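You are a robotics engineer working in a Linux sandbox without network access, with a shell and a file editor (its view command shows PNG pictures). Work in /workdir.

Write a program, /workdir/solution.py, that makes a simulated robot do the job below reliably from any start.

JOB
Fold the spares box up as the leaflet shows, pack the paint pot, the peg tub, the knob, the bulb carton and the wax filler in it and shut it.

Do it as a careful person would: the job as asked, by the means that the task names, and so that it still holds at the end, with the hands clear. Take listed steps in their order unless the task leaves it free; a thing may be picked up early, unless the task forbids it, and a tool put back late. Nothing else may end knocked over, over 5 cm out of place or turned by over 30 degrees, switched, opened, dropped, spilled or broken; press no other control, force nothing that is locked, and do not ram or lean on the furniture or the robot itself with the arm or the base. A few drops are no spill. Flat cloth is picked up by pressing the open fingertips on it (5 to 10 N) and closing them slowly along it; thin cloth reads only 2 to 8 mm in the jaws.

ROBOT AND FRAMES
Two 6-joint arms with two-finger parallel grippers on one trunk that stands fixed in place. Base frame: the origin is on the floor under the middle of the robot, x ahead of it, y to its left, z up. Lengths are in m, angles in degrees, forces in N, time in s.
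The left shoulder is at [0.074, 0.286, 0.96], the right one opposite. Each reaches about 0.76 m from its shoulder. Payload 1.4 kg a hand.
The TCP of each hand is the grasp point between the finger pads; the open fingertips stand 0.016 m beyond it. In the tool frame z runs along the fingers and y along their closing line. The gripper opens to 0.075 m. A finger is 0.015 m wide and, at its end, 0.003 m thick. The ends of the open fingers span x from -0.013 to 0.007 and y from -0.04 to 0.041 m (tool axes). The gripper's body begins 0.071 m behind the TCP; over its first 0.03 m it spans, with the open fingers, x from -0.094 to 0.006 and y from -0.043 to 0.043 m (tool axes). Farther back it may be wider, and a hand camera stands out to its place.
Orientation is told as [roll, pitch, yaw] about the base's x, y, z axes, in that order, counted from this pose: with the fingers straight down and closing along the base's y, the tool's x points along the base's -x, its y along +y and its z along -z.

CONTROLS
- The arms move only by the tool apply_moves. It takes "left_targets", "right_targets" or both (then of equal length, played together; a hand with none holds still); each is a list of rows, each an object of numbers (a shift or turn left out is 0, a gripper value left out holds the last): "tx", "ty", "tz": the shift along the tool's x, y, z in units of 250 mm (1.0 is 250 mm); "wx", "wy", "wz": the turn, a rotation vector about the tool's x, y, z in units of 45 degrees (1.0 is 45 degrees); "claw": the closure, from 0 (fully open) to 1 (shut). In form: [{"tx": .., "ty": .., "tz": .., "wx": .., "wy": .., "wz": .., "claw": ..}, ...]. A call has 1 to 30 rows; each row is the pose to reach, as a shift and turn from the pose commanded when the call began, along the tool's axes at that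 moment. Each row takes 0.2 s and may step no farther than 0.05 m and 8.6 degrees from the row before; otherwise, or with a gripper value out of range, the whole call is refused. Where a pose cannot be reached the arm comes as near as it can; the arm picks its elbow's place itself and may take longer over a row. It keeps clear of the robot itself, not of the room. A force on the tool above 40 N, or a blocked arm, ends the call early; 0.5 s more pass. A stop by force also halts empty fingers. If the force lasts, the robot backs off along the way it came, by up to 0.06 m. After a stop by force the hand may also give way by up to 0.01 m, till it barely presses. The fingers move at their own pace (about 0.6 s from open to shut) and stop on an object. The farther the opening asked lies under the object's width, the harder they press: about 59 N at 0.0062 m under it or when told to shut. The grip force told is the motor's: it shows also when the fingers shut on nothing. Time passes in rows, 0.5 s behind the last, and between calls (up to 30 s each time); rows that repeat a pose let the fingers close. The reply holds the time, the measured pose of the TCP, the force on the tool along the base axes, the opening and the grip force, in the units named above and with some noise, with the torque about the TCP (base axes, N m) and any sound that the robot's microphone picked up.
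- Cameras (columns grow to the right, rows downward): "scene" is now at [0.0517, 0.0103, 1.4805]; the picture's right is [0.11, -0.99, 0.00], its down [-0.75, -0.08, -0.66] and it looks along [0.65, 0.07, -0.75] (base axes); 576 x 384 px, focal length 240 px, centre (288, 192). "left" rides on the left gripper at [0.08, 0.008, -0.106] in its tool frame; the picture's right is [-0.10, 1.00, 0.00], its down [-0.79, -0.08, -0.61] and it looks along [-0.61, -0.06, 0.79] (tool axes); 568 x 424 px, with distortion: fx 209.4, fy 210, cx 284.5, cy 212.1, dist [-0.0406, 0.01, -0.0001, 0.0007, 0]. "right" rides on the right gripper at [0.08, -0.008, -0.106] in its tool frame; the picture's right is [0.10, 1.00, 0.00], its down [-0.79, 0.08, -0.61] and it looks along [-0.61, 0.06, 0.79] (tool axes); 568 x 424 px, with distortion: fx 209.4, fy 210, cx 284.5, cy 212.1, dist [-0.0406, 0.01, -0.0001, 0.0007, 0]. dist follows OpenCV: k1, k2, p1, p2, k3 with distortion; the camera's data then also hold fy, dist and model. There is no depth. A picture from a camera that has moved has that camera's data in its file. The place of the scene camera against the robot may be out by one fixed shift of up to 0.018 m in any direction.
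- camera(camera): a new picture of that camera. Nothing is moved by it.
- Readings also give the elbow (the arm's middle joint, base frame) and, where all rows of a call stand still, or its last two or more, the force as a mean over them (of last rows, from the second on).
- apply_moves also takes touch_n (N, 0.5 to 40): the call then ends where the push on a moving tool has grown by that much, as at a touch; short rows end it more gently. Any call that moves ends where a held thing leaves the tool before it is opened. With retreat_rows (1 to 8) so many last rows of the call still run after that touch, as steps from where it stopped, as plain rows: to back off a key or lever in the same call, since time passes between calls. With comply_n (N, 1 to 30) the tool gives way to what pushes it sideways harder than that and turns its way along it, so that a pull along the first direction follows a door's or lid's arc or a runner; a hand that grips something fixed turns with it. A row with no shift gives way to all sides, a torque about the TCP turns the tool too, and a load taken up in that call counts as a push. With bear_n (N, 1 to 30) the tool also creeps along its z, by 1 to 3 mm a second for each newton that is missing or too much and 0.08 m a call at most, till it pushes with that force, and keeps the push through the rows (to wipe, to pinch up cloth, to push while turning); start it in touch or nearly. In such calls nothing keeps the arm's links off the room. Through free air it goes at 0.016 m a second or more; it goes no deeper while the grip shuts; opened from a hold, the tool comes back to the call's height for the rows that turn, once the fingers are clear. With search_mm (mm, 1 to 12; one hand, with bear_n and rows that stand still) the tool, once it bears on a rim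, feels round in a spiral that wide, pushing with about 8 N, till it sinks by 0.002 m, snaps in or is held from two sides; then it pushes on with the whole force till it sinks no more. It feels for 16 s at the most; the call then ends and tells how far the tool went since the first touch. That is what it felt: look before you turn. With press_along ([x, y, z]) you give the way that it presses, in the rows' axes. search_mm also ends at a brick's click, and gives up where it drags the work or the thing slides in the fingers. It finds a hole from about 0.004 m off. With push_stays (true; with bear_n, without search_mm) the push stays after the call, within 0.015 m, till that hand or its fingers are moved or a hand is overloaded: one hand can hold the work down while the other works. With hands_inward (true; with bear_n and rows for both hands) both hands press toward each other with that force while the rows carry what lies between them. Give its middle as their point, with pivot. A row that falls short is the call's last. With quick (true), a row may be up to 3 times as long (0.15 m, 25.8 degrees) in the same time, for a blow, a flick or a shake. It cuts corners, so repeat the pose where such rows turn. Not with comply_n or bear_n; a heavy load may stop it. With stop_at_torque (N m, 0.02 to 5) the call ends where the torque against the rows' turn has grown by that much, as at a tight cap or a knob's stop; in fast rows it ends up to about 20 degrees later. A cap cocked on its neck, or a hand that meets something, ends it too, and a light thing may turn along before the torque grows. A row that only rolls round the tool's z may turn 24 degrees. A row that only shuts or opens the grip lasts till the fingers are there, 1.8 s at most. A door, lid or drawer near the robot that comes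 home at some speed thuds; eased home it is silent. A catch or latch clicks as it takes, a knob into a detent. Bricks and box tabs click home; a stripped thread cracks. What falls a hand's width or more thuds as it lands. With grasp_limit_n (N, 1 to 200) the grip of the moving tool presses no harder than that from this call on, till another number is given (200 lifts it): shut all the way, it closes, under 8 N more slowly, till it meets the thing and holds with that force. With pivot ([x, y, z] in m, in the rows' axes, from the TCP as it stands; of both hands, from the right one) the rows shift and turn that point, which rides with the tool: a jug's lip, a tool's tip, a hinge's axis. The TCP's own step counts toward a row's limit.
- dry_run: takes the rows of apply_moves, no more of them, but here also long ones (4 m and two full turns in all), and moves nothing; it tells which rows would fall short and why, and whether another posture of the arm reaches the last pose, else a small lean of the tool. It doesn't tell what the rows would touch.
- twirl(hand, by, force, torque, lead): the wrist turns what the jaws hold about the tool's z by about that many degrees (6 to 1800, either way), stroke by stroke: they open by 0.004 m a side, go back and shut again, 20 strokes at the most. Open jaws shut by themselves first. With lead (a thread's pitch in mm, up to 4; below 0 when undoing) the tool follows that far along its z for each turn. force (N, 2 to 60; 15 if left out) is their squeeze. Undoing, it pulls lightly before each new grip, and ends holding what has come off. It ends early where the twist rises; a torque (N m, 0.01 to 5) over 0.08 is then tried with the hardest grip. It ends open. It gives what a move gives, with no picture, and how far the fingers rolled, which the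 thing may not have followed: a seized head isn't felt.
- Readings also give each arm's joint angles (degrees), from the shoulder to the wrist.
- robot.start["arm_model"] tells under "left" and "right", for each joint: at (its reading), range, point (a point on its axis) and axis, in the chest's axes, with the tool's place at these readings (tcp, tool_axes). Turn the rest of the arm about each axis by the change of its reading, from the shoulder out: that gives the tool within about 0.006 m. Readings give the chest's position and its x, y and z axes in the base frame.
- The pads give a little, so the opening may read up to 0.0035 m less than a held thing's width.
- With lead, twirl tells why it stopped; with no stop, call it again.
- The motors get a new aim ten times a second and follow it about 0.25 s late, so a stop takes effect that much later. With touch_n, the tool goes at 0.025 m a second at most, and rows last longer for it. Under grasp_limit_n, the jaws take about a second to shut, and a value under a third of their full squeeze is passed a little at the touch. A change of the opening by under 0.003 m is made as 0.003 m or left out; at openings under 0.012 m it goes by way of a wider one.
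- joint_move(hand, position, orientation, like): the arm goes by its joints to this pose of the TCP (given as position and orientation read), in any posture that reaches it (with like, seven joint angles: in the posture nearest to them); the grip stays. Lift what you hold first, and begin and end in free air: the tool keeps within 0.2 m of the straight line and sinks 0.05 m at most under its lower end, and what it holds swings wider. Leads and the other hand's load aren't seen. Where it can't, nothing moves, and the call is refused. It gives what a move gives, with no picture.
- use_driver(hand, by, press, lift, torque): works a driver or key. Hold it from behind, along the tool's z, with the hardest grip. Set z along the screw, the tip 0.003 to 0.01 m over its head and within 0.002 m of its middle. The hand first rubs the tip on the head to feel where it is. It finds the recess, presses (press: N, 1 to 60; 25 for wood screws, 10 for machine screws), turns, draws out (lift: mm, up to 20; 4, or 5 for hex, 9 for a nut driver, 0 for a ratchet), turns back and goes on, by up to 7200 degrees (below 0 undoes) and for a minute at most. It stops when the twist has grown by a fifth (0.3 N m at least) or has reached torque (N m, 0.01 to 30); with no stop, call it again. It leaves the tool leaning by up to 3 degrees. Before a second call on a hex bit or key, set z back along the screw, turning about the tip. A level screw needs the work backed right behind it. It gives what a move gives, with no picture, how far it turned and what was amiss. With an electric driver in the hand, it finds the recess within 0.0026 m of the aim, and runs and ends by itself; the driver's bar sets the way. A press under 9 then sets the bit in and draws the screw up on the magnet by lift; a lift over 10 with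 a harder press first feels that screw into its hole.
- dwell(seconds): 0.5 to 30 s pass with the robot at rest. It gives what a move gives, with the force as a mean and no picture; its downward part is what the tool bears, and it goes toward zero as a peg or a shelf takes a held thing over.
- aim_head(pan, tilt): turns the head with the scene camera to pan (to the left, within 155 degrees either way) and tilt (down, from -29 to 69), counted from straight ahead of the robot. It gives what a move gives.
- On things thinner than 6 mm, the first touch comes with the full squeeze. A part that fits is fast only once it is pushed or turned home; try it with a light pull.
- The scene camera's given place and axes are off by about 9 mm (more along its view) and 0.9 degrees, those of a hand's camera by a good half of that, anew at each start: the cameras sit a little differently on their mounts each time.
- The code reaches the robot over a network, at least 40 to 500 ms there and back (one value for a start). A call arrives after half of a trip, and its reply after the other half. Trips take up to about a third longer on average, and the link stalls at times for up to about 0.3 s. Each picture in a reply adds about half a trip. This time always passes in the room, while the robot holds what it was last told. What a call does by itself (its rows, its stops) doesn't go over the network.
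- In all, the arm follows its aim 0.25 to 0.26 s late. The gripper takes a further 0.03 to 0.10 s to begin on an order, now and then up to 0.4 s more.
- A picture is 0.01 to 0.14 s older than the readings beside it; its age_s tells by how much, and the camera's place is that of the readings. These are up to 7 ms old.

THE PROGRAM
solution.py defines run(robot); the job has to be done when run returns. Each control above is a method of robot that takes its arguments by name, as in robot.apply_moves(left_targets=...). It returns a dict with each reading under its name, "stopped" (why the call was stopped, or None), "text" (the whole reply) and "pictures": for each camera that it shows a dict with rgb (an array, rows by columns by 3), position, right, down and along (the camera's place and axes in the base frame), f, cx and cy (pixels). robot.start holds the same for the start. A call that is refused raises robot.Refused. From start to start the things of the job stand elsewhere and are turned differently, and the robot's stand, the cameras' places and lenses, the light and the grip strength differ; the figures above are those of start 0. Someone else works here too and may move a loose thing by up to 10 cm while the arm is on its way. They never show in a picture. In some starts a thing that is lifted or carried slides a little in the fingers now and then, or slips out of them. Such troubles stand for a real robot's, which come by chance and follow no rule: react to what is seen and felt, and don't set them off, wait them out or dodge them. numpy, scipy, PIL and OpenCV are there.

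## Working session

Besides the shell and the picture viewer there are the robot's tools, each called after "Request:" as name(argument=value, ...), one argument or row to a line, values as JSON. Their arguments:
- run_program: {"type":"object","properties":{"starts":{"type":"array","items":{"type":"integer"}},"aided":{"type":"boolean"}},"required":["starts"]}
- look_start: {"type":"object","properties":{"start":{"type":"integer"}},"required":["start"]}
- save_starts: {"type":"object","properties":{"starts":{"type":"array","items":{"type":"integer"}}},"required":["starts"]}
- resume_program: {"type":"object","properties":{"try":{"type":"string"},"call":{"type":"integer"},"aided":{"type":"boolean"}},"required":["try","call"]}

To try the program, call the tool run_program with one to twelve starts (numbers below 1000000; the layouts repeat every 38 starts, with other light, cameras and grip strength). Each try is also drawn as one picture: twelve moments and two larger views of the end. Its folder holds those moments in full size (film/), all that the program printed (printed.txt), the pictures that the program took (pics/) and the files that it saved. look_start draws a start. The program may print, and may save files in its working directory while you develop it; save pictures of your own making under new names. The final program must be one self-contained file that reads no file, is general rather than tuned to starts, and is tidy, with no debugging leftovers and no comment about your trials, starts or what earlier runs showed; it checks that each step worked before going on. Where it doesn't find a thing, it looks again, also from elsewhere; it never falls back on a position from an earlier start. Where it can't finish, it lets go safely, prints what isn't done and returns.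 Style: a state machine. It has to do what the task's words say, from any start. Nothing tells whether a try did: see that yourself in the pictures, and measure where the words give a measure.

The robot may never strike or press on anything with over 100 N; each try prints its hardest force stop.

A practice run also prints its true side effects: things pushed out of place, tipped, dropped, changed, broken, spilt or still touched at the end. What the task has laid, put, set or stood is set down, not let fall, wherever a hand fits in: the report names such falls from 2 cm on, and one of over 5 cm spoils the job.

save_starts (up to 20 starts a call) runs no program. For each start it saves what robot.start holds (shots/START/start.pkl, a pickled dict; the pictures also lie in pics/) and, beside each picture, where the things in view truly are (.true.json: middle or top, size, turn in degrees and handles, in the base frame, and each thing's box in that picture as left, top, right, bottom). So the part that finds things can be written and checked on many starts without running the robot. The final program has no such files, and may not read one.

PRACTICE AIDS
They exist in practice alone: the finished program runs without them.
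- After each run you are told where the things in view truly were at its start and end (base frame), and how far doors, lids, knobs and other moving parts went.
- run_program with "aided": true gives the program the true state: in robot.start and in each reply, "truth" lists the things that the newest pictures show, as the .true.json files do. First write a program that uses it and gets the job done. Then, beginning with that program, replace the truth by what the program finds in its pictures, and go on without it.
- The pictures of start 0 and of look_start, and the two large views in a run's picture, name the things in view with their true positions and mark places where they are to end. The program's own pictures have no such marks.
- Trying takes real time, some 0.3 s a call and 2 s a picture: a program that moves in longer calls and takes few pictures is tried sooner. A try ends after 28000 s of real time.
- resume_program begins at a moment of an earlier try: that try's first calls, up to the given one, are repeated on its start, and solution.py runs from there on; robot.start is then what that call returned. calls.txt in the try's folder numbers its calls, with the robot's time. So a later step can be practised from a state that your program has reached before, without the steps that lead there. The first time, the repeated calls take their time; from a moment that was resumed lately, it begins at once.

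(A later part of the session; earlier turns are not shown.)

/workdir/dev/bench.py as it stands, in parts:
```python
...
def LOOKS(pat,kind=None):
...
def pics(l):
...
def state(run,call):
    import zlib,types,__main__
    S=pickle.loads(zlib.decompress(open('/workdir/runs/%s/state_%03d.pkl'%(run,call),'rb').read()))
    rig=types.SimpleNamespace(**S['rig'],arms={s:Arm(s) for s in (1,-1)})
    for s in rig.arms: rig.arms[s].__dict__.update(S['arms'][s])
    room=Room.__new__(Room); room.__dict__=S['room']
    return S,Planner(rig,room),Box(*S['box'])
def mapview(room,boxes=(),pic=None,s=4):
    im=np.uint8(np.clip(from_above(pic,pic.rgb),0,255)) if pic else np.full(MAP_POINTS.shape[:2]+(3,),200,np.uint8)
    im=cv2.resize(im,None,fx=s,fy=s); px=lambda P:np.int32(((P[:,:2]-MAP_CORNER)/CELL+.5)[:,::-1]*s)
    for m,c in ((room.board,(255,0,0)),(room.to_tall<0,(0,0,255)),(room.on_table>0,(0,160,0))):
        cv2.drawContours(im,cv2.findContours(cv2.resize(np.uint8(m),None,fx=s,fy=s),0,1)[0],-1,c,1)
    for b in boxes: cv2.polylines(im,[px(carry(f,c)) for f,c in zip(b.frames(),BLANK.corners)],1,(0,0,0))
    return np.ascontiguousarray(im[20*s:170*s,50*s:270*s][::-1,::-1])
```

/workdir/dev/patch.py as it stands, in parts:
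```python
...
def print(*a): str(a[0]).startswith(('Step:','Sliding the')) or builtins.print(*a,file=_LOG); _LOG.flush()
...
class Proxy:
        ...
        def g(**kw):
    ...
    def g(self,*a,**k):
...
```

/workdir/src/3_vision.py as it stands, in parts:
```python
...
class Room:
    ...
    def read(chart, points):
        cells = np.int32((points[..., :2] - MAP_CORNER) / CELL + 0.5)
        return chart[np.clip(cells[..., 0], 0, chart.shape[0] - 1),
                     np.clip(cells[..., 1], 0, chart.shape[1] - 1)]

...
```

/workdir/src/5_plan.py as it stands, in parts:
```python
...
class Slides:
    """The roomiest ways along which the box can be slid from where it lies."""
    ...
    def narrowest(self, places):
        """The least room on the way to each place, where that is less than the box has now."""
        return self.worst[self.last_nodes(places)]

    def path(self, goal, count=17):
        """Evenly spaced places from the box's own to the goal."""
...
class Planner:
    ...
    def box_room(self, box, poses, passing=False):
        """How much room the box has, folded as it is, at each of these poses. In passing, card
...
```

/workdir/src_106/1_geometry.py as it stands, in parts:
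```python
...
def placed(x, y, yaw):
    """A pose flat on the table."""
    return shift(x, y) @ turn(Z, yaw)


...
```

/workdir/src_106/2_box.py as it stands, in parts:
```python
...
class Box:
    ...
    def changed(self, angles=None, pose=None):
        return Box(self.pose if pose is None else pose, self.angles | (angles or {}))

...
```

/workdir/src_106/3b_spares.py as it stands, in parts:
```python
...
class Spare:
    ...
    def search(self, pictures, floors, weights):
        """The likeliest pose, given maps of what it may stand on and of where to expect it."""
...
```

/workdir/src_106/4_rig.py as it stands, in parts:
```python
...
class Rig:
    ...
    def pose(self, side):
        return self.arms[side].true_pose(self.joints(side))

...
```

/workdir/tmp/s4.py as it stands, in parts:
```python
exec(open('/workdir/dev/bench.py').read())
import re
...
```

```bash
cd /workdir; grep -n "" runs/107_start254/log.txt | awk '/== front wall/{p=1} p' | head -48 | cut -c1-260; echo; grep -v -E "find |^ look|move |push |jaws " runs/107_start258/log.txt | cut -c1-150 | head -130
```

```text
97:== front wall #363 t=840 (0.472 0.131 8.3) 1 0.09 -15
98: inspect #381 (0.473 0.132 7.0) err -2 1 -0.5  FW=40 
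99:  find paint pot 3 None err -4 -1 4, -0 
100:  find peg tub 3 None err -4 -2 4, -0 
101:  find knob 3 None err -3 -1 2, -0 
102:  find bulb carton 3 None err -2 -2 2, -4 
103:  find wax filler 3 None err -4 -3 3, -0 
104:== inner wall #381 t=892 (0.471 0.134 6.5) -1 20 0
105:  #412 apply_moves stopped in row 1 (right hand): the held thing left the tool; the commanded pose is now the measured one 
106:  #426 apply_moves  heard: click, click
107: inspect #437 (0.478 0.137 8.4) err -2 0 -0.3  LS=89 LFE=90 FW=90 WT=80 IW=99 RFE=90 
108:  find paint pot 3 None err -3 -1 1, -0 
109:  find peg tub 3 None err -4 -3 3, -0 
110:  find knob 3 None err -3 -1 1, -0 
111:  find bulb carton 3 None err -3 -2 2, -2 
112:  find wax filler 3 None err -5 -3 2, 2 
113:  choose lid flap room 12 (0.325 -0.031 48) 30 1 ('front', 20)
114:  choose left lid wing room 23 (0.401 0.012 48) 20 0 ('front', 0)
115: look #440 (0.478 0.137 8.5) err -4 -3 -0.2  RS=89 
116: inspect #453 (0.404 0.021 49.2) err -2 0 -0.3   
117:  find paint pot 3 None err -2 -1 3, -0 
118:  find peg tub 3 None err -1 -2 2, -0 
119:  find knob 3 None err -1 -2 2, -0 
120:  find bulb carton 3 None err -1 -3 2, -4 
121:  find wax filler 3 None err -3 -5 3, -1 
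122:== left lid wing #453 t=1037 (0.402 0.021 48.8) 20 0 ('front', 0)
123: inspect #484 (0.417 0.021 46.9) err -4 0 -0.3  LW=51 
124:  find paint pot 3 None err -2 -1 3, -0 
125:  find peg tub 3 None err -2 -1 2, -0 
126:  find knob 3 None err -3 -1 2, -0 
127:  find bulb carton 3 None err -3 -2 2, -4 
128:  find wax filler 3 None err -3 -3 3, 0 
129:  choose lid flap room 12 (0.325 -0.031 48) 30 1 ('front', 20)
130:  choose right lid wing room 28 (0.307 0.203 -16) 38 0 ('side', -10)
131: look #487 (0.417 0.021 47.0) err -3 -1 -0.3   
132: inspect #500 (0.307 0.206 -14.4) err -4 -0 -0.3   
133:  find paint pot 3 None err -6 -3 4, -0 
134:  find peg tub 3 None err -5 -4 3, -0 
135:  find knob 3 None err -7 -2 4, -0 
136:  find bulb carton 3 None err -7 -3 4, -4 
137:  find wax filler 3 None err -10 -3 5, 0 
138:== right lid wing #500 t=1144 (0.303 0.205 -14.7) 38 0 ('side', -10)
139: inspect #530 (0.314 0.210 -13.3) err -4 -1 -0.5  RW=54 
140:  find paint pot 3 None err -5 -4 5, -0 
141:  find peg tub 3 None err -4 -4 4, -0 
142:  find knob 3 None err -6 -3 4, -0 
143:  find bulb carton 3 None err -7 -4 5, -5 
144:  find wax filler 3 None err -9 -5 5, -1 

== survey #0 t=0
gauge (0.011 0.015 0.4)
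== calibrate #4 t=9
 inspect #47 (0.350 0.235 8.4) err -0 -1 -0.1   
  choose 1 room -10 (0.367 0.104 8) 20 0 15 0
  choose -1 room 1 (0.378 0.252 38) 38 0 15 0
 inspect #85 (0.376 0.255 38.9) err -2 -1 -0.1   
  choose 1 room -10 (0.386 0.109 14) 20 0 15 0
  choose -1 room 1 (0.378 0.252 38) 38 0 15 0
== right side #85 t=187 (0.374 0.255 38.8) 38 0 30 0.035
== recover #123 t=289
 inspect #136 (0.385 0.260 38.9) err -3 1 -0.1   
  choose -1 room 11 (0.377 0.261 48) 38 0 15 0
 inspect #175 (0.382 0.260 48.2) err -2 -0 0.2   
  choose -1 room 11 (0.377 0.261 48) 38 0 15 0
== right side #175 t=394 (0.380 0.259 48.3) 38 0 15 0
 inspect #209 (0.392 0.260 48.4) err -4 1 -0.3  RS=80 
  choose 1 room 8 (0.382 0.194 24) 8 0 40 -0.045
 inspect #225 (0.387 0.201 23.7) err -2 1 -0.1  RS=78 
  choose 1 room 8 (0.382 0.194 24) 8 0 40 -0.045
== left side #225 t=513 (0.385 0.202 23.6) 8 0 40 -0.045
 inspect #250 (0.387 0.199 22.5) err -1 -0 -0.3  LS=8 BW=3 RS=80 
  choose 1 room 20 (0.494 0.223 8) 8 0.04 30 -0.045
 inspect #266 (0.484 0.238 10.7) err -2 -0 -0.2  RS=77 
  choose 1 room 20 (0.516 0.223 8) 8 0 30 -0.045
 inspect #282 (0.513 0.236 8.1) err -2 0 0.1  RS=74 
  choose 1 room 20 (0.494 0.223 8) 8 0.04 30 -0.045
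Setback: no hand can slide the box.
== recover #282 t=674
 inspect #291 (0.513 0.236 8.1) err -2 1 0.1   
  choose 1 room 20 (0.494 0.223 8) 8 0.04 30 -0.045
Setback: no hand can slide the box.
== recover #291 t=701
 inspect #300 (0.513 0.236 8.1) err -2 0 0.1   
  choose 1 room 19 (0.518 0.228 4) 20 0.04 30 -0.045
== left side #300 t=728 (0.511 0.237 8.1) 8 0 30 -0.045
 inspect #334 (0.518 0.242 8.5) err -2 -0 0.2  LS=80 
  choose 1 front room 20 (0.438 0.256 16) -20 20
  choose 1 back room 21 (0.382 0.242 32) -20 20
 inspect #350 (0.385 0.238 31.6) err -4 1 -0.2   
== left back ear #350 t=855 (0.381 0.239 31.4) -20 20
 inspect #377 (0.384 0.249 30.5) err -4 1 -0.1  LS=76 LBE=82(+3) 
  choose 1 front room 23 (0.443 0.256 18) -20 20
 inspect #393 (0.435 0.258 19.0) err -3 1 -0.2  RS=68 
  choose 1 front room 21 (0.448 0.257 18) -20 20
 inspect #409 (0.447 0.258 18.3) err -3 0 -0.1   
== left front ear #409 t=1007 (0.444 0.258 18.2) -20 20
 inspect #436 (0.445 0.264 18.2) err -4 -1 -0.2  LS=73 LFE=81 
  choose -1 front room 21 (0.457 0.242 8) 10 20
 inspect #452 (0.459 0.244 9.0) err -4 -1 -0.1   
== right front ear #452 t=1115 (0.455 0.243 8.9) 10 20
 inspect #479 (0.459 0.245 8.7) err -5 -1 -0.1  RS=74 RFE=82 
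  choose -1 back room -7 (0.362 0.213 -8) 0 20
 inspect #495 (0.365 0.221 -6.3) err -4 -0 -0.5  RS=70 
  choose -1 back room -7 (0.358 0.213 -8) 0 20
== right back ear #495 t=1219 (0.362 0.220 -6.8) 10 20
 inspect #522 (0.364 0.221 -6.9) err -4 -2 -0.1  RBE=81 
  choose room 28 (0.494 0.242 24) 1 0.09 -15
 inspect #538 (0.492 0.243 23.4) err -3 -1 0.1  RS=74 
== front wall #538 t=1330 (0.489 0.242 23.5) 1 0.09 -15
 inspect #556 (0.491 0.241 22.1) err -1 4 0.2  FW=42 
  choose room 23 (0.419 0.184 8) -1 10 0
 inspect #572 (0.424 0.189 9.2) err -3 0 -0.2  WT=1(-5) IW=1(-5) 
== inner wall #572 t=1423 (0.421 0.189 9.0) -1 20 0
  #623 apply_moves  heard: click, click
 inspect #634 (0.426 0.192 9.0) err -7 0 -0.1  LS=89 LFE=90 FW=90 WT=80 IW=99 RS=89 RFE=90 
== left lid wing #634 t=1528 (0.420 0.193 8.9) 30 1 ('front', 20)
 inspect #664 (0.420 0.192 8.5) err -6 2 -0.0  LW=81 
  choose lid flap room 6 (0.317 0.109 54) 38 1 ('front', 0)
  choose right lid wing room 3 (0.287 0.256 -16) 30 0 ('side', 5)
 inspect #680 (0.317 0.115 54.0) err -6 -0 0.2   
  choose lid flap room 10 (0.312 0.099 54) 38 1 ('front', 20)
  choose right lid wing room 3 (0.287 0.256 -16) 30 0 ('side', 5)
 inspect #696 (0.311 0.105 55.2) err -6 -1 0.1   
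  choose lid flap room 10 (0.312 0.099 54) 38 1 ('front', 20)
  choose right lid wing room 3 (0.287 0.256 -16) 30 0 ('side', 5)
 inspect #712 (0.309 0.103 54.8) err -6 -1 -0.1   
  choose lid flap room 10 (0.312 0.099 54) 38 1 ('front', 20)
  choose right lid wing room 3 (0.287 0.256 -16) 30 0 ('side', 5)
 inspect #728 (0.309 0.104 54.2) err -5 -1 0.1   
  choose lid flap room 10 (0.312 0.099 54) 38 1 ('front', 20)
  choose right lid wing room 3 (0.287 0.256 -16) 30 0 ('side', 5)
 inspect #744 (0.308 0.102 54.2) err -6 -0 0.3   
  choose lid flap room 10 (0.312 0.099 54) 38 1 ('front', 20)
  choose right lid wing room 3 (0.287 0.256 -16) 30 0 ('side', 5)
 inspect #760 (0.308 0.102 54.2) err -6 -1 0.1   
  choose lid flap room 10 (0.312 0.099 54) 38 1 ('front', 20)
  choose right lid wing room 3 (0.287 0.256 -16) 30 0 ('side', 5)
 inspect #776 (0.308 0.101 54.3) err -6 -1 -0.0   
  choose lid flap room 10 (0.312 0.099 54) 38 1 ('front', 20)
  choose right lid wing room 3 (0.287 0.256 -16) 30 0 ('side', 5)
 inspect #792 (0.308 0.102 54.0) err -6 -2 0.1   
  choose lid flap room 10 (0.312 0.099 54) 38 1 ('front', 20)
  choose right lid wing room 3 (0.287 0.256 -16) 30 0 ('side', 5)
 inspect #808 (0.308 0.101 54.3) err -6 -1 0.1   
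  choose lid flap room 10 (0.312 0.099 54) 38 1 ('front', 20)
  choose right lid wing room 3 (0.287 0.256 -16) 30 0 ('side', 5)
 inspect #824 (0.309 0.103 54.4) err -6 -1 -0.0   
  choose lid flap room 10 (0.312 0.099 54) 38 1 ('front', 20)
  choose right lid wing room 3 (0.287 0.256 -16) 30 0 ('side', 5)
 inspect #840 (0.309 0.103 54.2) err -6 -1 0.0   
  choose lid flap room 10 (0.312 0.099 54) 38 1 ('front', 20)
  choose right lid wing room 3 (0.287 0.256 -16) 30 0 ('side', 5)
 inspect #856 (0.310 0.104 54.4) err -5 -1 0.0   
  choose lid flap room 10 (0.312 0.099 54) 38 1 ('front', 20)
  choose right lid wing room 3 (0.287 0.256 -16) 30 0 ('side', 5)
 inspect #872 (0.309 0.103 54.2) err -6 -2 0.1   
  choose lid flap room 10 (0.312 0.099 54) 38 1 ('front', 20)
  choose right lid wing room 3 (0.287 0.256 -16) 30 0 ('side', 5)
 inspect #888 (0.308 0.102 54.2) err -6 -0 0.3   
  choose lid flap room 10 (0.312 0.099 54) 38 1 ('front', 20)
  choose right lid wing room 3 (0.287 0.256 -16) 30 0 ('side', 5)
 inspect #904 (0.309 0.102 54.7) err -6 -1 -0.1   
  choose lid flap room 10 (0.312 0.099 54) 38 1 ('front', 20)
  choose right lid wing room 3 (0.287 0.256 -16) 30 0 ('side', 5)
 inspect #920 (0.308 0.100 54.8) err -6 -1 0.2   
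  choose lid flap room 10 (0.312 0.099 54) 38 1 ('front', 20)
  choose right lid wing room 3 (0.287 0.256 -16) 30 0 ('side', 5)
 inspect #936 (0.308 0.101 55.1) err -6 -1 -0.2   
  choose lid flap room 10 (0.312 0.099 54) 38 1 ('front', 20)
  choose right lid wing room 3 (0.287 0.256 -16) 30 0 ('side', 5)
 inspect #952 (0.308 0.100 54.9) err -6 -1 0.1   
  choose lid flap room 10 (0.312 0.099 54) 38 1 ('front', 20)
  choose right lid wing room 3 (0.287 0.256 -16) 30 0 ('side', 5)
== lid flap #952 t=2329 (0.302 0.099 55.0) 30 1 ('front', 0)
 inspect #982 (0.309 0.102 55.1) err -6 -1 0.1  TK=70 
  choose right lid wing room 5 (0.307 0.203 -40) 30 0 ('side', 5)
 inspect #998 (0.306 0.239 -34.8) err -6 -3 0.3  LW=81(+7) 
  choose right lid wing room 3 (0.284 0.256 -18) 30 0 ('side', 5)
 inspect #1014 (0.286 0.259 -17.9) err -5 -1 -0.0   
```

```bash
cd /workdir; grep -v "find " runs/107_start254/log.txt | awk '/== right lid wing #500/{p=1} p' | head -24 | cut -c1-330; echo; grep -v -E "find |^ look|move |push |jaws " runs/107_start258/log.txt | awk '/#1014/{p=1} p' | cut -c1-130 | head -30; python3 - <<'E'
import cv2,numpy as np,glob,os
d='runs/107_start258'
pl=[l.split() for l in open(d+'/piclist.txt')]
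F=sorted(glob.glob(d+'/pics/*.png'),key=lambda f:int(os.path.basename(f).split('_')[0]))[-len(pl):]
M={int(c):f for (c,k),f in zip(pl,F) if k=='scene'}
ims=[]
for c in (47,136,209,282,350,495,522,634,680,982,998,1100):
    k=min(M,key=lambda k:abs(k-c)); im=cv2.resize(cv2.imread(M[k])[90:290,110:390],None,fx=1.4,fy=1.4); cv2.putText(im,str(k),(3,14),0,.5,(0,255,255),1); ims.append(im)
cv2.imwrite('tmp/a.png',np.vstack([np.hstack(ims[i:i+4]) for i in (0,4,8)]))
E
```

```text
== right lid wing #500 t=1144 (0.303 0.205 -14.7) 38 0 ('side', -10)
 inspect #530 (0.314 0.210 -13.3) err -4 -1 -0.5  RW=54 
  choose lid flap room 22 (0.345 -0.036 48) 38 1 ('front', 0)
 inspect #546 (0.347 -0.027 48.9) err -6 -2 -0.4   
== lid flap #546 t=1245 (0.341 -0.029 48.5) 38 1 ('front', 0)
 inspect #576 (0.353 -0.022 49.7) err -5 -1 -0.3  TK=70 
== left lid wing further #576 t=1306 (0.348 -0.024 49.4) -1 38
 inspect #593 (0.354 -0.019 49.7) err -5 -1 -0.4  LW=86 
  choose right lid wing room 28 (0.326 0.165 32) 1 30
 look #596 (0.354 -0.019 49.7) err -2 -5 -0.7   
 inspect #609 (0.327 0.163 32.9) err -5 1 -0.6   
== right lid wing further #609 t=1388 (0.322 0.163 32.3) 1 30
 inspect #626 (0.328 0.164 33.6) err -5 1 -0.5   
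  choose room 27 (0.382 0.203 -16) -1 30 0 0.04
 inspect #642 (0.381 0.208 -13.8) err -5 0 -0.4   
  choose -1 back room 28 (0.326 0.184 -32) 10 20
 inspect #660 (0.329 0.185 -30.5) err -5 0 -0.2   
== right back ear further #660 t=1515 (0.324 0.185 -30.6) 10 20
 inspect #687 (0.321 0.177 -29.2) err 3 -8 -0.6  LS=79(+10) LBE=81(+5) LFE=82(+7) FW=52(+38) WT=44(+35) IW=56(+45) RFE=82(+8) 
  choose room 25 (0.382 0.203 -16) -1 30 0 0.04
 look #690 (0.321 0.177 -29.0) err 1 -8 1.1  LS=79(+10) LFE=82(+7) FW=52(+38) WT=44(+35) IW=56(+45) RS=78(+11) RFE=82(+8) 
Setback: the jaws read 2 mm where they should hold the card.
== recover #692 t=1587
 inspect #711 (0.345 0.146 -28.1) err -22 23 0.1 tilt 2 LS=78(+11) LFE=82(+8) FW=18(+72) WT=43(+36) IW=54(+46) RS=80(+9) RFE=82(+8) RBE=76(+7) the box is not to be seen

 inspect #1014 (0.286 0.259 -17.9) err -5 -1 -0.0   
  choose right lid wing room 24 (0.326 0.261 -40) 30 0 ('side', -10)
 inspect #1030 (0.327 0.263 -39.3) err -6 -3 -0.3   
== right lid wing #1030 t=2522 (0.321 0.260 -39.6) 30 0 ('side', -10)
 inspect #1060 (0.327 0.270 -39.7) err -6 -4 -0.0  RW=53(-4) 
== right lid wing further #1060 t=2582 (0.322 0.266 -39.7) 1 10
 inspect #1077 (0.328 0.271 -39.7) err -7 -2 0.3   
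  choose room 28 (0.363 0.146 8) 1 20 0 0.04
 inspect #1093 (0.362 0.151 7.6) err -5 -1 -0.1   
== left lid wing further #1093 t=2665 (0.357 0.150 7.5) 1 30
 inspect #1110 (0.364 0.150 7.5) err -5 1 -0.1  LW=87 
== back wall #1110 t=2704 (0.359 0.151 7.4) 1 20 0 0.04
 inspect #1145 (0.362 0.149 6.4) err -6 -1 -0.1  LBE=85 BW=40 
  choose room 28 (0.382 0.146 8) 1 10 0
 inspect #1161 (0.382 0.147 7.2) err -4 -1 -0.1   
== pack #1161 t=2816
  peg tub L room 20 worth 61 head -60 tilt 20 0 (0.440 -0.056 18.9) -> (0.015 -0.006 15.0)
 inspect #1184 (0.382 0.147 7.0) err -4 -0 0.3   
== pack #1184 t=2860
  bulb carton L room 20 worth 49 head -180 tilt 30 9 (0.533 -0.033 110.0) -> (-0.016 0.045 -90.0)
 inspect #1208 (0.382 0.147 7.0) err -5 0 0.3   
== pack #1208 t=2903
  paint pot L room 20 worth 54 head -75 tilt 30 9 (0.440 -0.144 15.7) -> (0.048 0.055 45.0)
 inspect #1233 (0.382 0.147 7.0) err -5 -1 0.3   
== pack #1233 t=2950
  knob L room 20 worth 51 head -60 tilt 38 -8 (0.525 -0.120 14.6) -> (0.033 -0.060 45.0)
 inspect #1258 (0.382 0.147 7.0) err -5 -0 0.3   
== pack #1258 t=2998
  wax filler R room 20 worth 41 head -45 tilt 38 0 (0.616 -0.076 102.8) -> (-0.021 -0.050 90.0)
 inspect #1283 (0.382 0.147 7.1) err -4 -1 0.0   
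```

View /workdir/tmp/a.png

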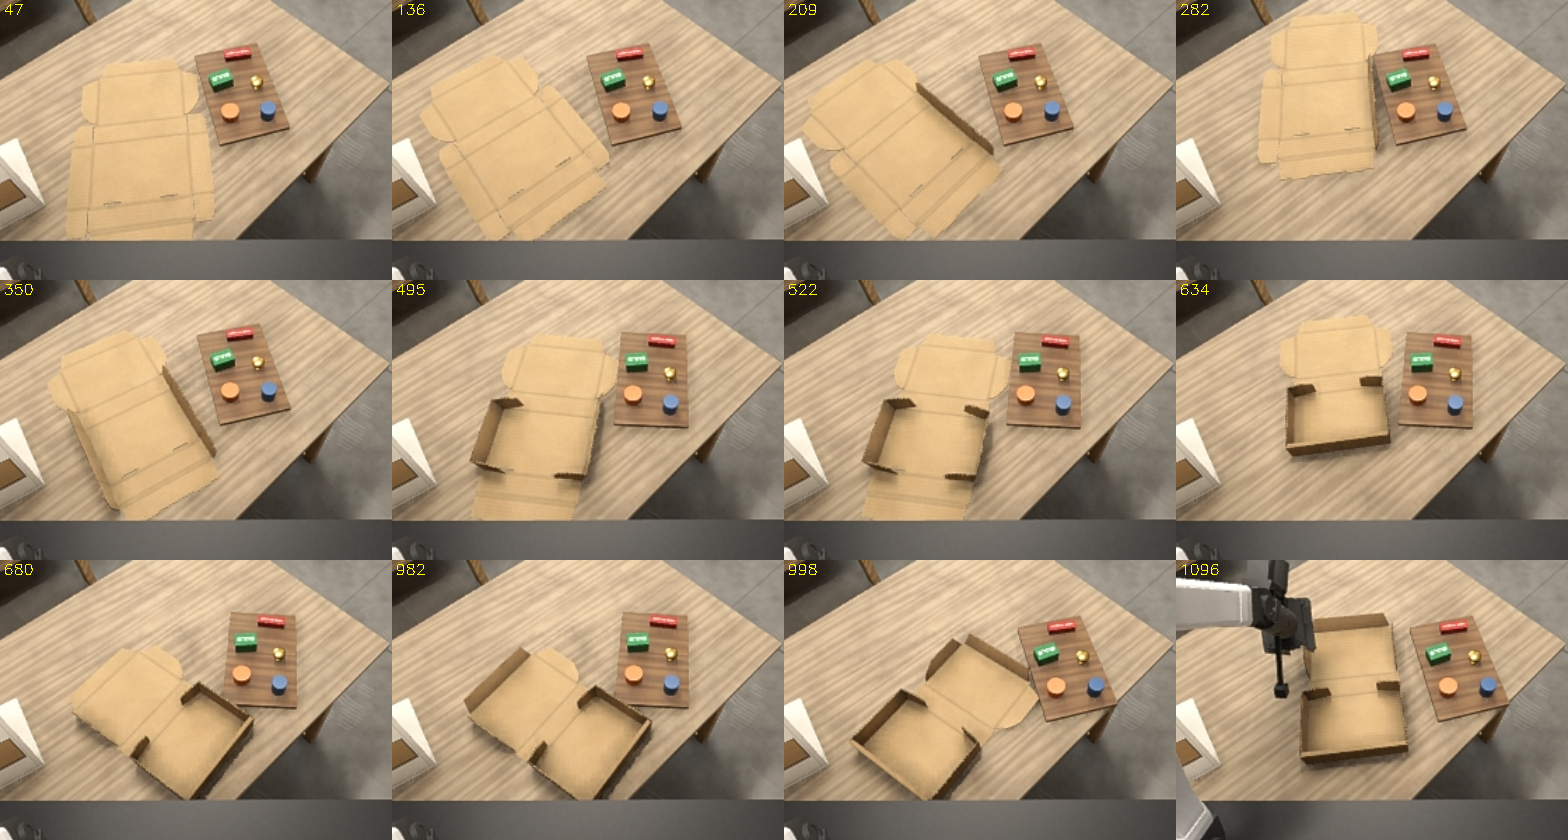

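```bash
cd /workdir; cat > tmp/s5.py <<'E'
exec(open('/workdir/dev/bench.py').read())
run='107_start258'; L={l['pics'][-1]['call']:l for l in LOOKS(run,'inspect')}
ims=[]
for c,goal in ((479,(0.362,0.213,-8)),(680,(0.312,0.099,54)),(982,(0.307,0.203,-40))):
    S,pl,box=state(run,c); p=pics(L[c])[0]; g=box.changed(pose=placed(*goal))
    sl=Slides(pl,box); path=sl.path(np.array(goal))
    print(c,pl.box_room(box,g.pose[None]),np.int32(1e3*sl.room_at(path)),sl.narrowest(np.array([goal])))
    ims.append(mapview(pl.room,[g],p,3)[:,100:620])
cv2.imwrite('tmp/a.png',np.hstack(ims)[:,:,::-1])
E
python3 tmp/s5.py; sed -n 215,300p src/5_plan.py; grep -n "def fold_ear" -A40 src/6_folds.py
```

```text
479 [-0.0067] [24 32 39 47 48 47 45 43 41 39 26 17 -5 -5 -6 -6 -6] [-0.0067]
680 [0.0097] [10 10 10 10 10 10 10 10 10 10  9  9  9  9  9  9  9] [0.028]
982 [0.005] [-2 20 29 44 47 48 50 52 53 55 52 48 32  9  4  2  4] [0.028]
                rehearsal = Rehearsal(box)
                step(rehearsal, **style)
                room = self.step_room(rehearsal.moments, poses, free, best[0] + cost)
                k = (room - cost).argmax()
                if room[k] - cost[k] > best[0]:
                    best = (room[k] - cost[k], room[k] - doubt, places[k], style)
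        return best[1:]

    def best_place(self, step, styles, box, slides):
        """Where and how a step is best made: on a coarse grid, then on a fine one round that."""
        def best_of(places):
            return self.choose(step, styles, box, places, slides.narrowest(places))

        room, place, style = best_of(PLACES[PLACES[:, 2] % 8 == 0])
        return best_of(place + NEARBY) if room < AMPLE - 0.008 else (room, place, style)

    def calibration_views(self, side, blank, count=8):
        """Hand poses, as unlike as may be, from which the hand's camera sees most of the blank."""
        arm = self.arms[side]
        x, y, z, lean, pitch, yaw = np.random.default_rng(0).uniform(
            [0.25, -0.15, 0.09, -50, -10, -100], [0.52, 0.28, 0.22, 50, 45, 100], (6000, 6)).T
        high_views = [watching_pose(side), shift(0.36, 0.15 * side, 0.28) @ leaning(side, pitch=25)]
        poses = np.concatenate([high_views, shift(x, y, z) @ leaning(side, lean, pitch, yaw)])
        marks = carry(blank.pose, grid((-0.17, -0.07, 0.07, 0.26), (-0.12, 0.12), [0]))
        right, down, along = np.moveaxis(carry(inv(poses @ self.camera_seats[side]), marks), -1, 0)
        seen = ((abs(right) < 1.25 * along) & (abs(down) < 0.95 * along)).sum(-1)
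        good = ((seen >= 7) & (self.arm_room(side, poses, parked_pose(-side)) > 0.035)
                & (carry(poses, HAND_BALLS[:, :3])[..., 2].min(-1) > 0.11))
        good[:2] = True
        poses = poses[good]
        joints, chosen = arm.reach(poses)[0], [1, 0]
        apart = norm((joints[:, None] - joints) * [1.5, 1.5, 1.5, 1, 1, 0.7], axis=-1)
        while len(chosen) < count:
            chosen.append(apart[chosen].min(0).argmax())
        tour = [chosen.pop(0)]
        while chosen:
            tour.append(chosen.pop(apart[tour[-1], chosen].argmin()))
        return poses[tour]

    def keeping_hold(self, side, hold, box, path, pad):
        """For how many places of a path a hand can keep a hold on the box, and how good it is."""
        poses, hand = placed(*path.T), hand_balls(FULL_GAP if pad else 0.04)
        ends = backed(hold, 0.06), off_edge(side, hold, 0) if pad else hold
        room = np.min([self.arm_room(side, poses @ end, parked_pose(-side), hand)
                       for end in ends], 0)
        body = carry(box.pose @ hold, HAND_BALLS[:, :3])
        room = np.minimum.accumulate(room * (box.clearance(body, HAND_BALLS[:, 3]) > 0.012))
        count = int((room > SCANT).sum())
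        worth = min(room[count - 1], AMPLE)
        if pad:
            ways = unit(np.gradient((poses @ hold)[:, :3, 3], axis=0))
            worth -= 0.025 * max(0.1, self.arms[side].digging(poses @ hold, ways).max())
        return count, worth

    def slide_holds(self, box, path):
        """What leads the box farthest along a path: one hand on a wall, or else both hands on the
        blank's edges. Returns the holds, what the jaws should read, and the path as far as that."""
        def best(side, holds, pad):
            rated = [self.keeping_hold(side, hold, box, path, pad) for hold in holds]
            rank = max(range(len(holds)), key=lambda k: (rated[k][0], rated[k][1] - 3e-4 * k))
            return *rated[rank], holds[rank]

        options = []
        for (holds, reads), side in itertools.product(wall_holds(box), SIDE_NAME):
            count, worth, hold = best(side, holds, False)
            options.append((count, worth, {side: hold}, reads))
        for along in () if options else (0.04, 0, 0.09, -0.05, -0.1):
            styles = grid((10, 25, -20), (15, 0, 30, -15, -30))
            pads = {side: [pad_on_edge(side, along, pitch, twist=twist) for twist, pitch in styles]
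                    for side in SIDE_NAME}
            counts, worths, holds = zip(*(best(side, pads[side], True) for side in pads))
            worth = min(worths) - 0.02 * abs(along - 0.04)
            options.append((min(counts), worth, dict(zip(pads, holds)), None))
        count, _, holds, reads = max(options, key=lambda option: option[:2])
        if count < 3:
            raise Setback('no hand can slide the box')
        return holds, reads, path[:count]

    def route(self, side, start, goal, other_joints, box, load=NO_LOAD):
        """Joint angles that lead an arm from start to goal, clear of everything."""
        arm = self.arms[side]
        other = self.arms[-side].balls(other_joints)
        hand = np.vstack([hand_balls(FULL_GAP), load])

        def room(joints):
            balls = arm.balls(joints)
225:def fold_ear(do, side, end, pitch, helper_pitch):
226-    """Twist an ear in while the other hand holds the opposite wall. The jaws start askew to it."""
227-    name, wall = f'{SIDE_NAME[side]} {end} ear', f'{SIDE_NAME[side]} side'
228-    way = -1 if end == 'front' else 1
229-
230-    def grip(wall_angle, angle, jaw_angle):
231-        panel = Box(np.eye(4), {wall: wall_angle, name: angle}).frame(name)
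232-        askew_by = turn(Y, -way * (jaw_angle - angle))
233-        return (panel @ shift(way * (EAR_X + 0.022), side * 0.13, CARD / 2) @ askew_by
234-                @ turn(X, -90 * side) @ turn(Z, 90 - 90 * way) @ leaning(side, 0, pitch))
235-
236-    take_side_wall(do, -side, helper_pitch)
237-    first = do.angle(name)
238-    jaws = max(45, first)
239-    do.reach(side, backed(grip(do.angle(wall), first, jaws), 0.05), 0.07)
240-    do.look(side)
241-    do.move(side, [grip(do.angle(wall), first, jaws)])
242-    do.move(side, [grip(77, first + (jaws - first) / 3, jaws)], 0.0)
243-    do.grip(side, ONE_CARD)
244-    do.move(side, [grip(76, angle, angle) for angle in span(jaws, 140)])
245-    do.wait(SET_TIME)
246-    do.move(side, [grip(76, angle, angle) for angle in span(140, 85)])
247-    do.expect({name: 80})
248-    let_go(do, side, grip(76, 85, 85))
249-    let_go(do, -side, standing_wall_grip(do, -side, helper_pitch))
250-
251-
252-def raise_front_wall(do, side, slide, pitch):
253-    """Stand the box on its nose: the table then folds the front wall up."""
254-    def tipped(angle):
255-        nose = shift(slide * angle / 85, 0, -0.004 * min(1, angle / 10))
256-        wall = upright + (89 - upright) * min(1, angle / 20)
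257-        grip = shift(x=0.01) @ wall_grip(side, wall, pitch)
258-        return nose @ turn(Y, -angle, (-WALL_X, 0, CARD / 2)) @ grip
259-
260-    upright = do.angle(f'{SIDE_NAME[side]} side')
261-    take(do, side, tipped(0), 0.04, ONE_CARD)
262-    do.move(side, [tipped(angle) for angle in span(0, 85)])
263-    do.wait(SET_TIME)
264-    do.move(side, [tipped(angle) for angle in span(85, 0)])
265-    do.expect({'front wall': 40})
```

View /workdir/tmp/a.png

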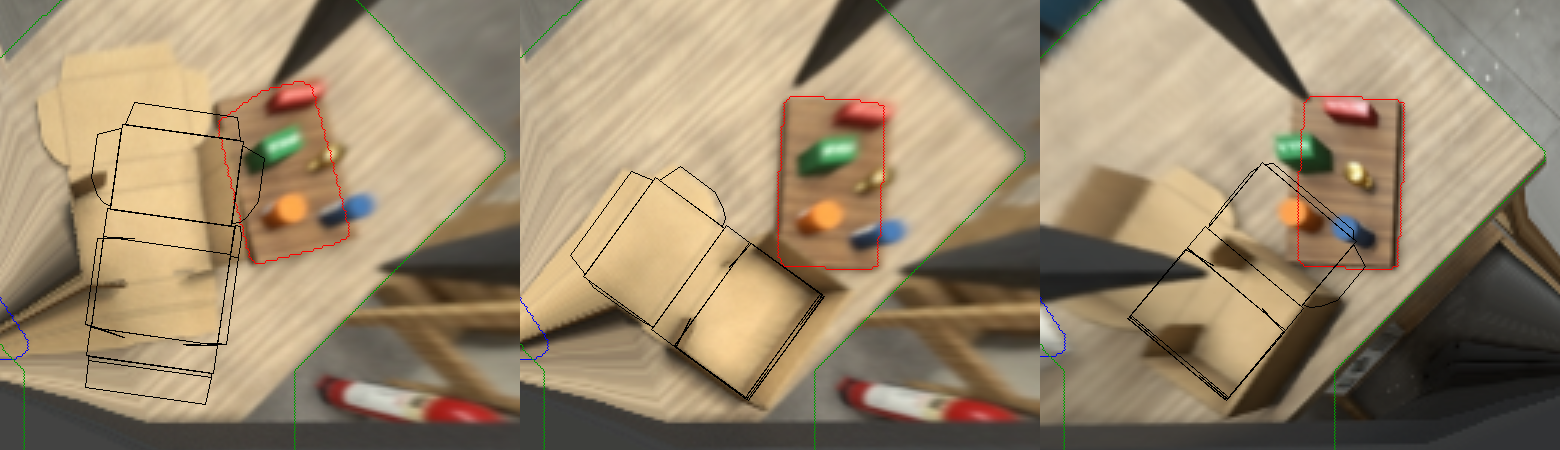

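```bash
cd /workdir; grep -n "def standing_wall_grip" -A16 src/6_folds.py; grep -n "def take_side_wall" -A10 src/6_folds.py; for s in 271 195; do awk '/== shutting/{p=1} /== pressing/{p=0} p' runs/107_start$s/log.txt | grep -v -E "find |lever" | cut -c1-130 | sed 's/move //; s/  */ /g'; done
```

```text
74:def standing_wall_grip(do, side, pitch):
75-    return wall_grip(side, do.angle(f'{SIDE_NAME[side]} side'), pitch)
76-
77-
78-def take_side_wall(do, side, pitch):
79-    take(do, side, standing_wall_grip(do, side, pitch), 0.04, ONE_CARD)
80-
81-
82-def let_go(do, side, pose, gap=0.025):
83-    do.jaws(side, gap)
84-    do.move(side, [backed(pose, 0.055)])
85-    do.leave(side)
86-
87-
88-def pin_pose(side, y, pitch):
89-    return shift(0, y, CARD) @ leaning(side, 20, pitch)
90-
78:def take_side_wall(do, side, pitch):
79-    take(do, side, standing_wall_grip(do, side, pitch), 0.04, ONE_CARD)
80-
81-
82-def let_go(do, side, pose, gap=0.025):
83-    do.jaws(side, gap)
84-    do.move(side, [backed(pose, 0.055)])
85-    do.leave(side)
86-
87-
88-def pin_pose(side, y, pitch):
== shutting #911 t=2081 (0.458 0.025 -23.0) -1 25 10
 look #916 (0.459 0.027 -22.8) err -3 -4 0.1 RW=87(+5) 
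 #920 grip take:37 L lag[3 1 2] g9 F[0 0 1] 
 #924 push_lid:72 R lag[ 4 -7 3] g1 F[ 3 -1 -1] 
 #957 shut_lid:89 R lag[0 0 1] g1 F[0 0 0] LID=19 RBE=86
 look #970 (0.463 0.031 -21.1) err -2 -4 -0.2 LID=17 TK=57(+18) 
 #1002 tuck_flap:11 L lag[-1 4 2] g38 F[-2 1 0] (0.467 0.043 -20.1) 
 look #1004 (0.467 0.043 -20.1) err -6 -16 -1.3 TK=57(+18) the box is not where it was
Setback: the box is not where it was.
== recover #1004 t=2172
 inspect #1016 (0.467 0.042 -20.4) err 0 -0 -0.5 LID=30 RBE=86 TK=63 
 choose room 21 (0.438 0.070 -40) -1 25 20
 look #1019 (0.467 0.042 -20.4) err -2 -4 -0.2 BW=47 
 #1025 slide:49 L lag[ 0 -1 2] g2 F[-2 0 0] (0.435 0.070 -39.9) 
 inspect #1037 (0.435 0.070 -39.9) err -2 -1 -0.6 
== shutting #1037 t=2244 (0.433 0.069 -40.6) -1 25 20
 look #1041 (0.435 0.070 -39.9) err -2 -3 -0.4 
 look #1075 (0.435 0.070 -39.9) err -4 -2 -0.5 
 #1077 tuck_flap:13 L lag[1 1 4] g38 F[0 0 1] LID=65 TK=67
 #1083 steer:76 L lag[-5 0 -1] g38 F[-1 0 0] LID=68 TK=71
 #1085 steer:76 L lag[-6 0 -1] g38 F[-3 1 0] TK=75
 #1089 steer:76 L lag[-12 0 -3] g38 F[-1 1 0] BW=86 LID=74 TK=84
 #1091 steer:76 L lag[-17 0 -4] g38 F[-3 2 1] 
 #1093 steer:76 L lag[-20 0 -5] g38 F[-4 3 1] TK=88
 #1095 steer:76 L lag[-22 0 -5] g38 F[-2 3 1] TK=91
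 #1097 steer:76 L lag[-24 0 -5] g38 F[-3 2 1] (0.437 0.069 -40.6) LID=78
 #1099 steer:76 L lag[-27 1 -7] g38 F[-3 2 2] 
 #1101 steer:76 L lag[-29 1 -9] g38 F[-3 4 3] 
 #1103 steer:76 L lag[-30 2 -9] g38 F[-4 5 1] 
 #1105 steer:76 L lag[-30 3 -4] g38 F[-2 4 3] (0.441 0.067 -41.1) LID=81
 #1107 steer:76 L lag[-31 5 -5] g38 F[-3 3 2] LID=83
 #1109 steer:76 L lag[-32 6 -7] g38 F[-3 5 2] 
 #1111 steer:76 L lag[-32 7 -8] g38 F[0 3 2] 
 #1113 steer:76 L lag[-31 8 -6] g38 F[-2 4 4] LID=86
 #1115 steer:76 L lag[-31 9 -6] g38 F[-2 5 2] 
 #1117 steer:76 L lag[-32 10 -6] g38 F[-2 5 1] 
 #1119 steer:76 L lag[-32 11 -6] g38 F[-3 4 3] (0.443 0.063 -41.2) 
 #1121 tuck_flap:18 L lag[ 0 1 -2] g38 F[ 1 -1 0] LID=88
 #1123 push press:37 L lag[15 1 9] g38 F[-1 1 3] BW=90 LID=92 RBE=93 TK=88
 #1128 tuck_flap:23 L lag[-2 -1 -5] g38 F[0 0 0] BW=87 RBE=89 TK=85
 inspect #1135 (0.443 0.064 -41.2) err -5 -0 -0.4 LID=94(-7) 
== shutting #855 t=1910 (0.448 0.021 -25.6) -1 25 20
 look #860 (0.452 0.023 -25.1) err -4 -5 0.1 
 #864 grip take:37 L lag[3 3 3] g9 F[-1 0 0] 
 look #866 (0.452 0.022 -25.7) err -5 2 0.3 
 #903 shut_lid:89 R lag[-2 1 1] g0 F[-1 0 0] LBE=87 LID=20 RBE=86 TK=56
 #905 shut_lid:91 R lag[ 3 0 -2] g0 F[-2 1 0] (0.454 0.027 -24.3) LID=18
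 look #916 (0.453 0.027 -25.0) err -1 -2 -0.2 LID=18(-8) RW=87(+11) TK=56(+17) 
 #952 tuck_flap:11 L lag[-2 0 1] g38 F[-3 0 0] (0.459 0.035 -23.4) 
 look #954 (0.459 0.035 -23.3) err -3 -5 0.2 RW=87(+10) TK=57(+7) 
 #956 tuck_flap:13 L lag[ 3 -1 6] g38 F[0 0 1] LID=65 TK=70
 #962 steer:76 L lag[-4 -1 1] g38 F[-1 1 1] LID=67 TK=78
 #964 steer:76 L lag[-4 -2 1] g38 F[-2 1 1] LID=70
 #966 steer:76 L lag[-7 -2 2] g38 F[-2 0 2] LID=73 TK=88
 #968 steer:76 L lag[-10 -2 0] g38 F[-2 0 2] 
 #970 steer:76 L lag[-14 -1 -2] g38 F[-3 0 2] 
 #972 steer:76 L lag[-15 -1 -3] g38 F[-5 3 1] (0.461 0.034 -23.9) 
 #974 steer:76 L lag[-17 0 -2] g38 F[-2 1 3] (0.463 0.034 -24.6) LID=78
 #976 steer:76 L lag[-20 1 -4] g38 F[-5 2 2] 
 #978 steer:76 L lag[-21 2 -4] g38 F[-4 2 2] 
 #980 steer:76 L lag[-23 3 -5] g38 F[-4 2 1] 
 #982 steer:76 L lag[-24 4 3] g38 F[-5 3 7] (0.467 0.032 -25.1) 
 #984 steer:76 L lag[-24 4 10] g38 F[-6 4 9] 
 #986 steer:76 L lag[-21 3 16] g39 F[-6 4 11] (0.470 0.029 -25.4) TK=90
 #988 steer:76 L lag[-26 5 0] g38 F[-3 3 3] (0.473 0.029 -26.0) WT=83 LID=89
 #990 steer:76 L lag[-27 6 -3] g38 F[-5 4 3] 
 #992 steer:76 L lag[-28 6 -7] g38 F[-4 3 3] 
 #994 steer:76 L lag[-29 6 -9] g38 F[-5 3 1] 
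 #996 steer:76 L lag[-29 7 -10] g38 F[-4 3 1] 
 #1000 push press:37 L lag[18 -2 13] g38 F[0 0 2] LID=92 TK=88
 inspect #1012 (0.470 0.026 -26.1) 
 choose room 28 (0.438 0.031 -24) 1 0 10
 inspect #1028 (0.463 0.022 -24.5) BW=85 LID=94 
 choose room 28 (0.438 0.031 -24) 1 0 10
 look #1031 (0.464 0.023 -24.9) 
 inspect #1044 (0.463 0.018 -24.8) 
 choose room 28 (0.438 0.031 -24) 1 0 10
 look #1047 (0.464 0.018 -25.2) 
 inspect #1060 (0.462 0.015 -25.2) 
 choose room 28 (0.438 0.031 -24) 1 0 10
 inspect #1076 (0.467 0.008 -26.4) err -3 -2 -0.0 
 choose room 28 (0.438 0.012 -32) 1 0 10
 look #1079 (0.467 0.008 -26.4) err -3 -3 -0.4 
 inspect #1092 (0.465 -0.001 -28.6) BW=82 LID=97 
 choose room 28 (0.438 0.031 -32) 1 0 10
 look #1095 (0.465 -0.002 -28.9) 
 inspect #1108 (0.465 0.001 -27.8) 
 choose room 28 (0.438 0.031 -24) 1 0 10
 inspect #1124 (0.461 0.001 -25.3) 
 choose room 28 (0.419 -0.007 -24) 1 0 10
 inspect #1140 (0.451 -0.014 -20.0) err -5 -2 -0.3 
 choose room 28 (0.419 -0.007 -24) 1 0 10
 inspect #1156 (0.450 -0.018 -20.4) err -5 -1 -0.4 
 choose room 28 (0.419 0.012 -24) 1 0 10
 look #1159 (0.448 -0.020 -21.0) 
 #1165 apply_moves heard: thud
 inspect #1172 (0.460 0.104 -15.8) BW=88 LID=91 
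```

```bash
cd /workdir; for s in 233 248 258 261 264 228 231; do echo "$s $(grep '== shutting' runs/107_start$s/log.txt | cut -d' ' -f5-)"; awk '/== shutting/{p=1} /== pressing/{p=0} p' runs/107_start$s/log.txt | grep steer | python3 -c "
import sys,re
o=[]
for l in sys.stdin:
    g=re.search(r'lag\[(.*?)\]',l).group(1).split(); o.append(g[0]+'/'+g[2]+''.join(' '+x for x in re.findall(r'(?:LID|TK)=\d+',l)).replace('LID=','L').replace('TK=','T'))
print('  ',' | '.join(o))"; awk '/== shutting/{p=1} p' runs/107_start$s/log.txt | grep -c choose; done; grep -n "def wall_holds" -A18 src/6_folds.py; grep -n "steer" src/*.py | cut -c1-80
```

```text
233 (0.451 0.037 -22.8) -1 25 10
   -5/0 L67 | -8/-1 T76 | -10/-2 | -11/-3 T80 | -16/-4 L71 T88 | -20/-5 L73 | -22/-7 T97 | -23/-8 T102 | -23/-2 | -23/-2 L76 | -24/-3 L82 | -28/-6 T99 | -30/-9 | -32/-10 | -31/-5 | -32/-6 L86 T96 | -32/-8 | -32/-9
3
248 (0.485 0.170 24.3) 1 25 20
   -3/3 L67 T78 | -4/2 T81 | -8/4 L70 T92 | -10/3 L72 T97 | -13/4 | -14/4 | -14/8 L75 T103 | -15/5 L78 | -18/2 | -19/0 | -20/5 L80 | -22/2 L83 T97 | -23/-2 | -25/-7 | -24/-1 | -18/2 L89 T90 | -12/9 | -18/1
0
258 (0.465 0.143 22.1) 1 25 20
   -4/3 L66 T76 | -5/3 T80 | -6/1 L68 | -12/0 L74 T84 | -19/-2 T89 | -19/-4 T98 | -21/-6 | -21/-1 | -22/-2 L77 | -26/-4 | -28/-6 | -30/-2 L80 | -32/-4 L83 T93 | -33/-4 | -32/-4 | -32/-2 L85 | -33/-2 | -33/-1 | -33/-3 T91
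0
261 (0.463 0.200 24.9) 1 25 20
   -1/5 T78 | -2/6 L66 | -7/5 L72 T85 | -10/3 | -13/2 T89 | -15/1 | -16/8 L75 T92 | -18/4 L78 | -19/2 | -21/0 | -21/-1 L83 | -24/-2 | -25/-3 | -25/2 | -26/0 L87
0
264 (0.474 0.116 7.4) 1 35 20
   -4/3 L66 T77 | -5/4 T79 | -6/4 T82 | -6/5 | -12/1 L72 T86 | -15/-1 L75 T93 | -17/-3 T96 | -19/-4 T100 | -19/2 | -21/0 L78 | -23/-2 | -24/-3 | -24/-3 L83 T98 | -29/-6 | -31/-8 T95 | -32/-10 | -31/-7 L85 T93 | -32/-6 | -32/-5 | -32/-5
19
228 (0.477 -0.028 -32.1) -1 15 20
   -3/1 L70 | -5/1 T79 | -8/0 T82 | -13/-3 L75 T89 | -18/-6 | -21/-6 T94 | -22/-7 T96 | -23/-3 T100 | -25/-6 L78 | -27/-7 | -29/-8 | -31/-9 L83 T94 | -32/-11 | -33/-12 | -33/-13 | -32/-8 T91 | -33/-9 L86 | -33/-9 | -33/-10
0
231 (0.456 0.153 31.8) 1 25 20
   -3/5 L68 T75 | -4/6 L71 | -4/5 T78 | -8/3 L74 T88 | -11/1 | -14/0 | -16/-1 | -17/2 T93 | -18/-1 L79 | -20/-3 | -22/-4 | -22/-1 L81 | -24/-4 L84 | -26/-6 | -27/-8 | -28/-5 T91 | -29/-6 L86
0
42:def wall_holds(box):
43-    """For each wall that stands, grips on it and what the jaws should read."""
44-    styles = [(pitch, along + between_ears(pitch))
45-              for along, pitch in grid((0, -0.027, 0.027), (15, 0, 30, -20))]
46-    holds = [([flap_grip(name, box.angles[name], *style) for style in styles], ONE_CARD)
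47-             for name in SIDES if box.angles[name] > 60]
48-    if box.is_locked('inner wall'):
49-        holds.append(([front_grip(side, lean, 0.0) for lean in (0, 20, -20) for side in SIDE_NAME],
50-                      DOUBLE_WALL))
51-    return holds
52-
53-
54-def tipping_hold(side, wall, slant):
55-    """A grip on the front wall or on this hand's side wall, and what the jaws should read."""
56-    if wall == 'front':
57-        return front_grip(side, slant), DOUBLE_WALL
58-    return shift(x=0.036 + between_ears(slant)) @ wall_grip(side, 89, slant), ONE_CARD
59-
60-
src/5_plan.py:87:    def steer(self, side, path, most):
src/6_folds.py:450:    do.steer(-side, [jaws_at(*at) for at in ((-0.065, 0.085),
src/7_performer.py:129:    def steer(self, side, path, most):
```

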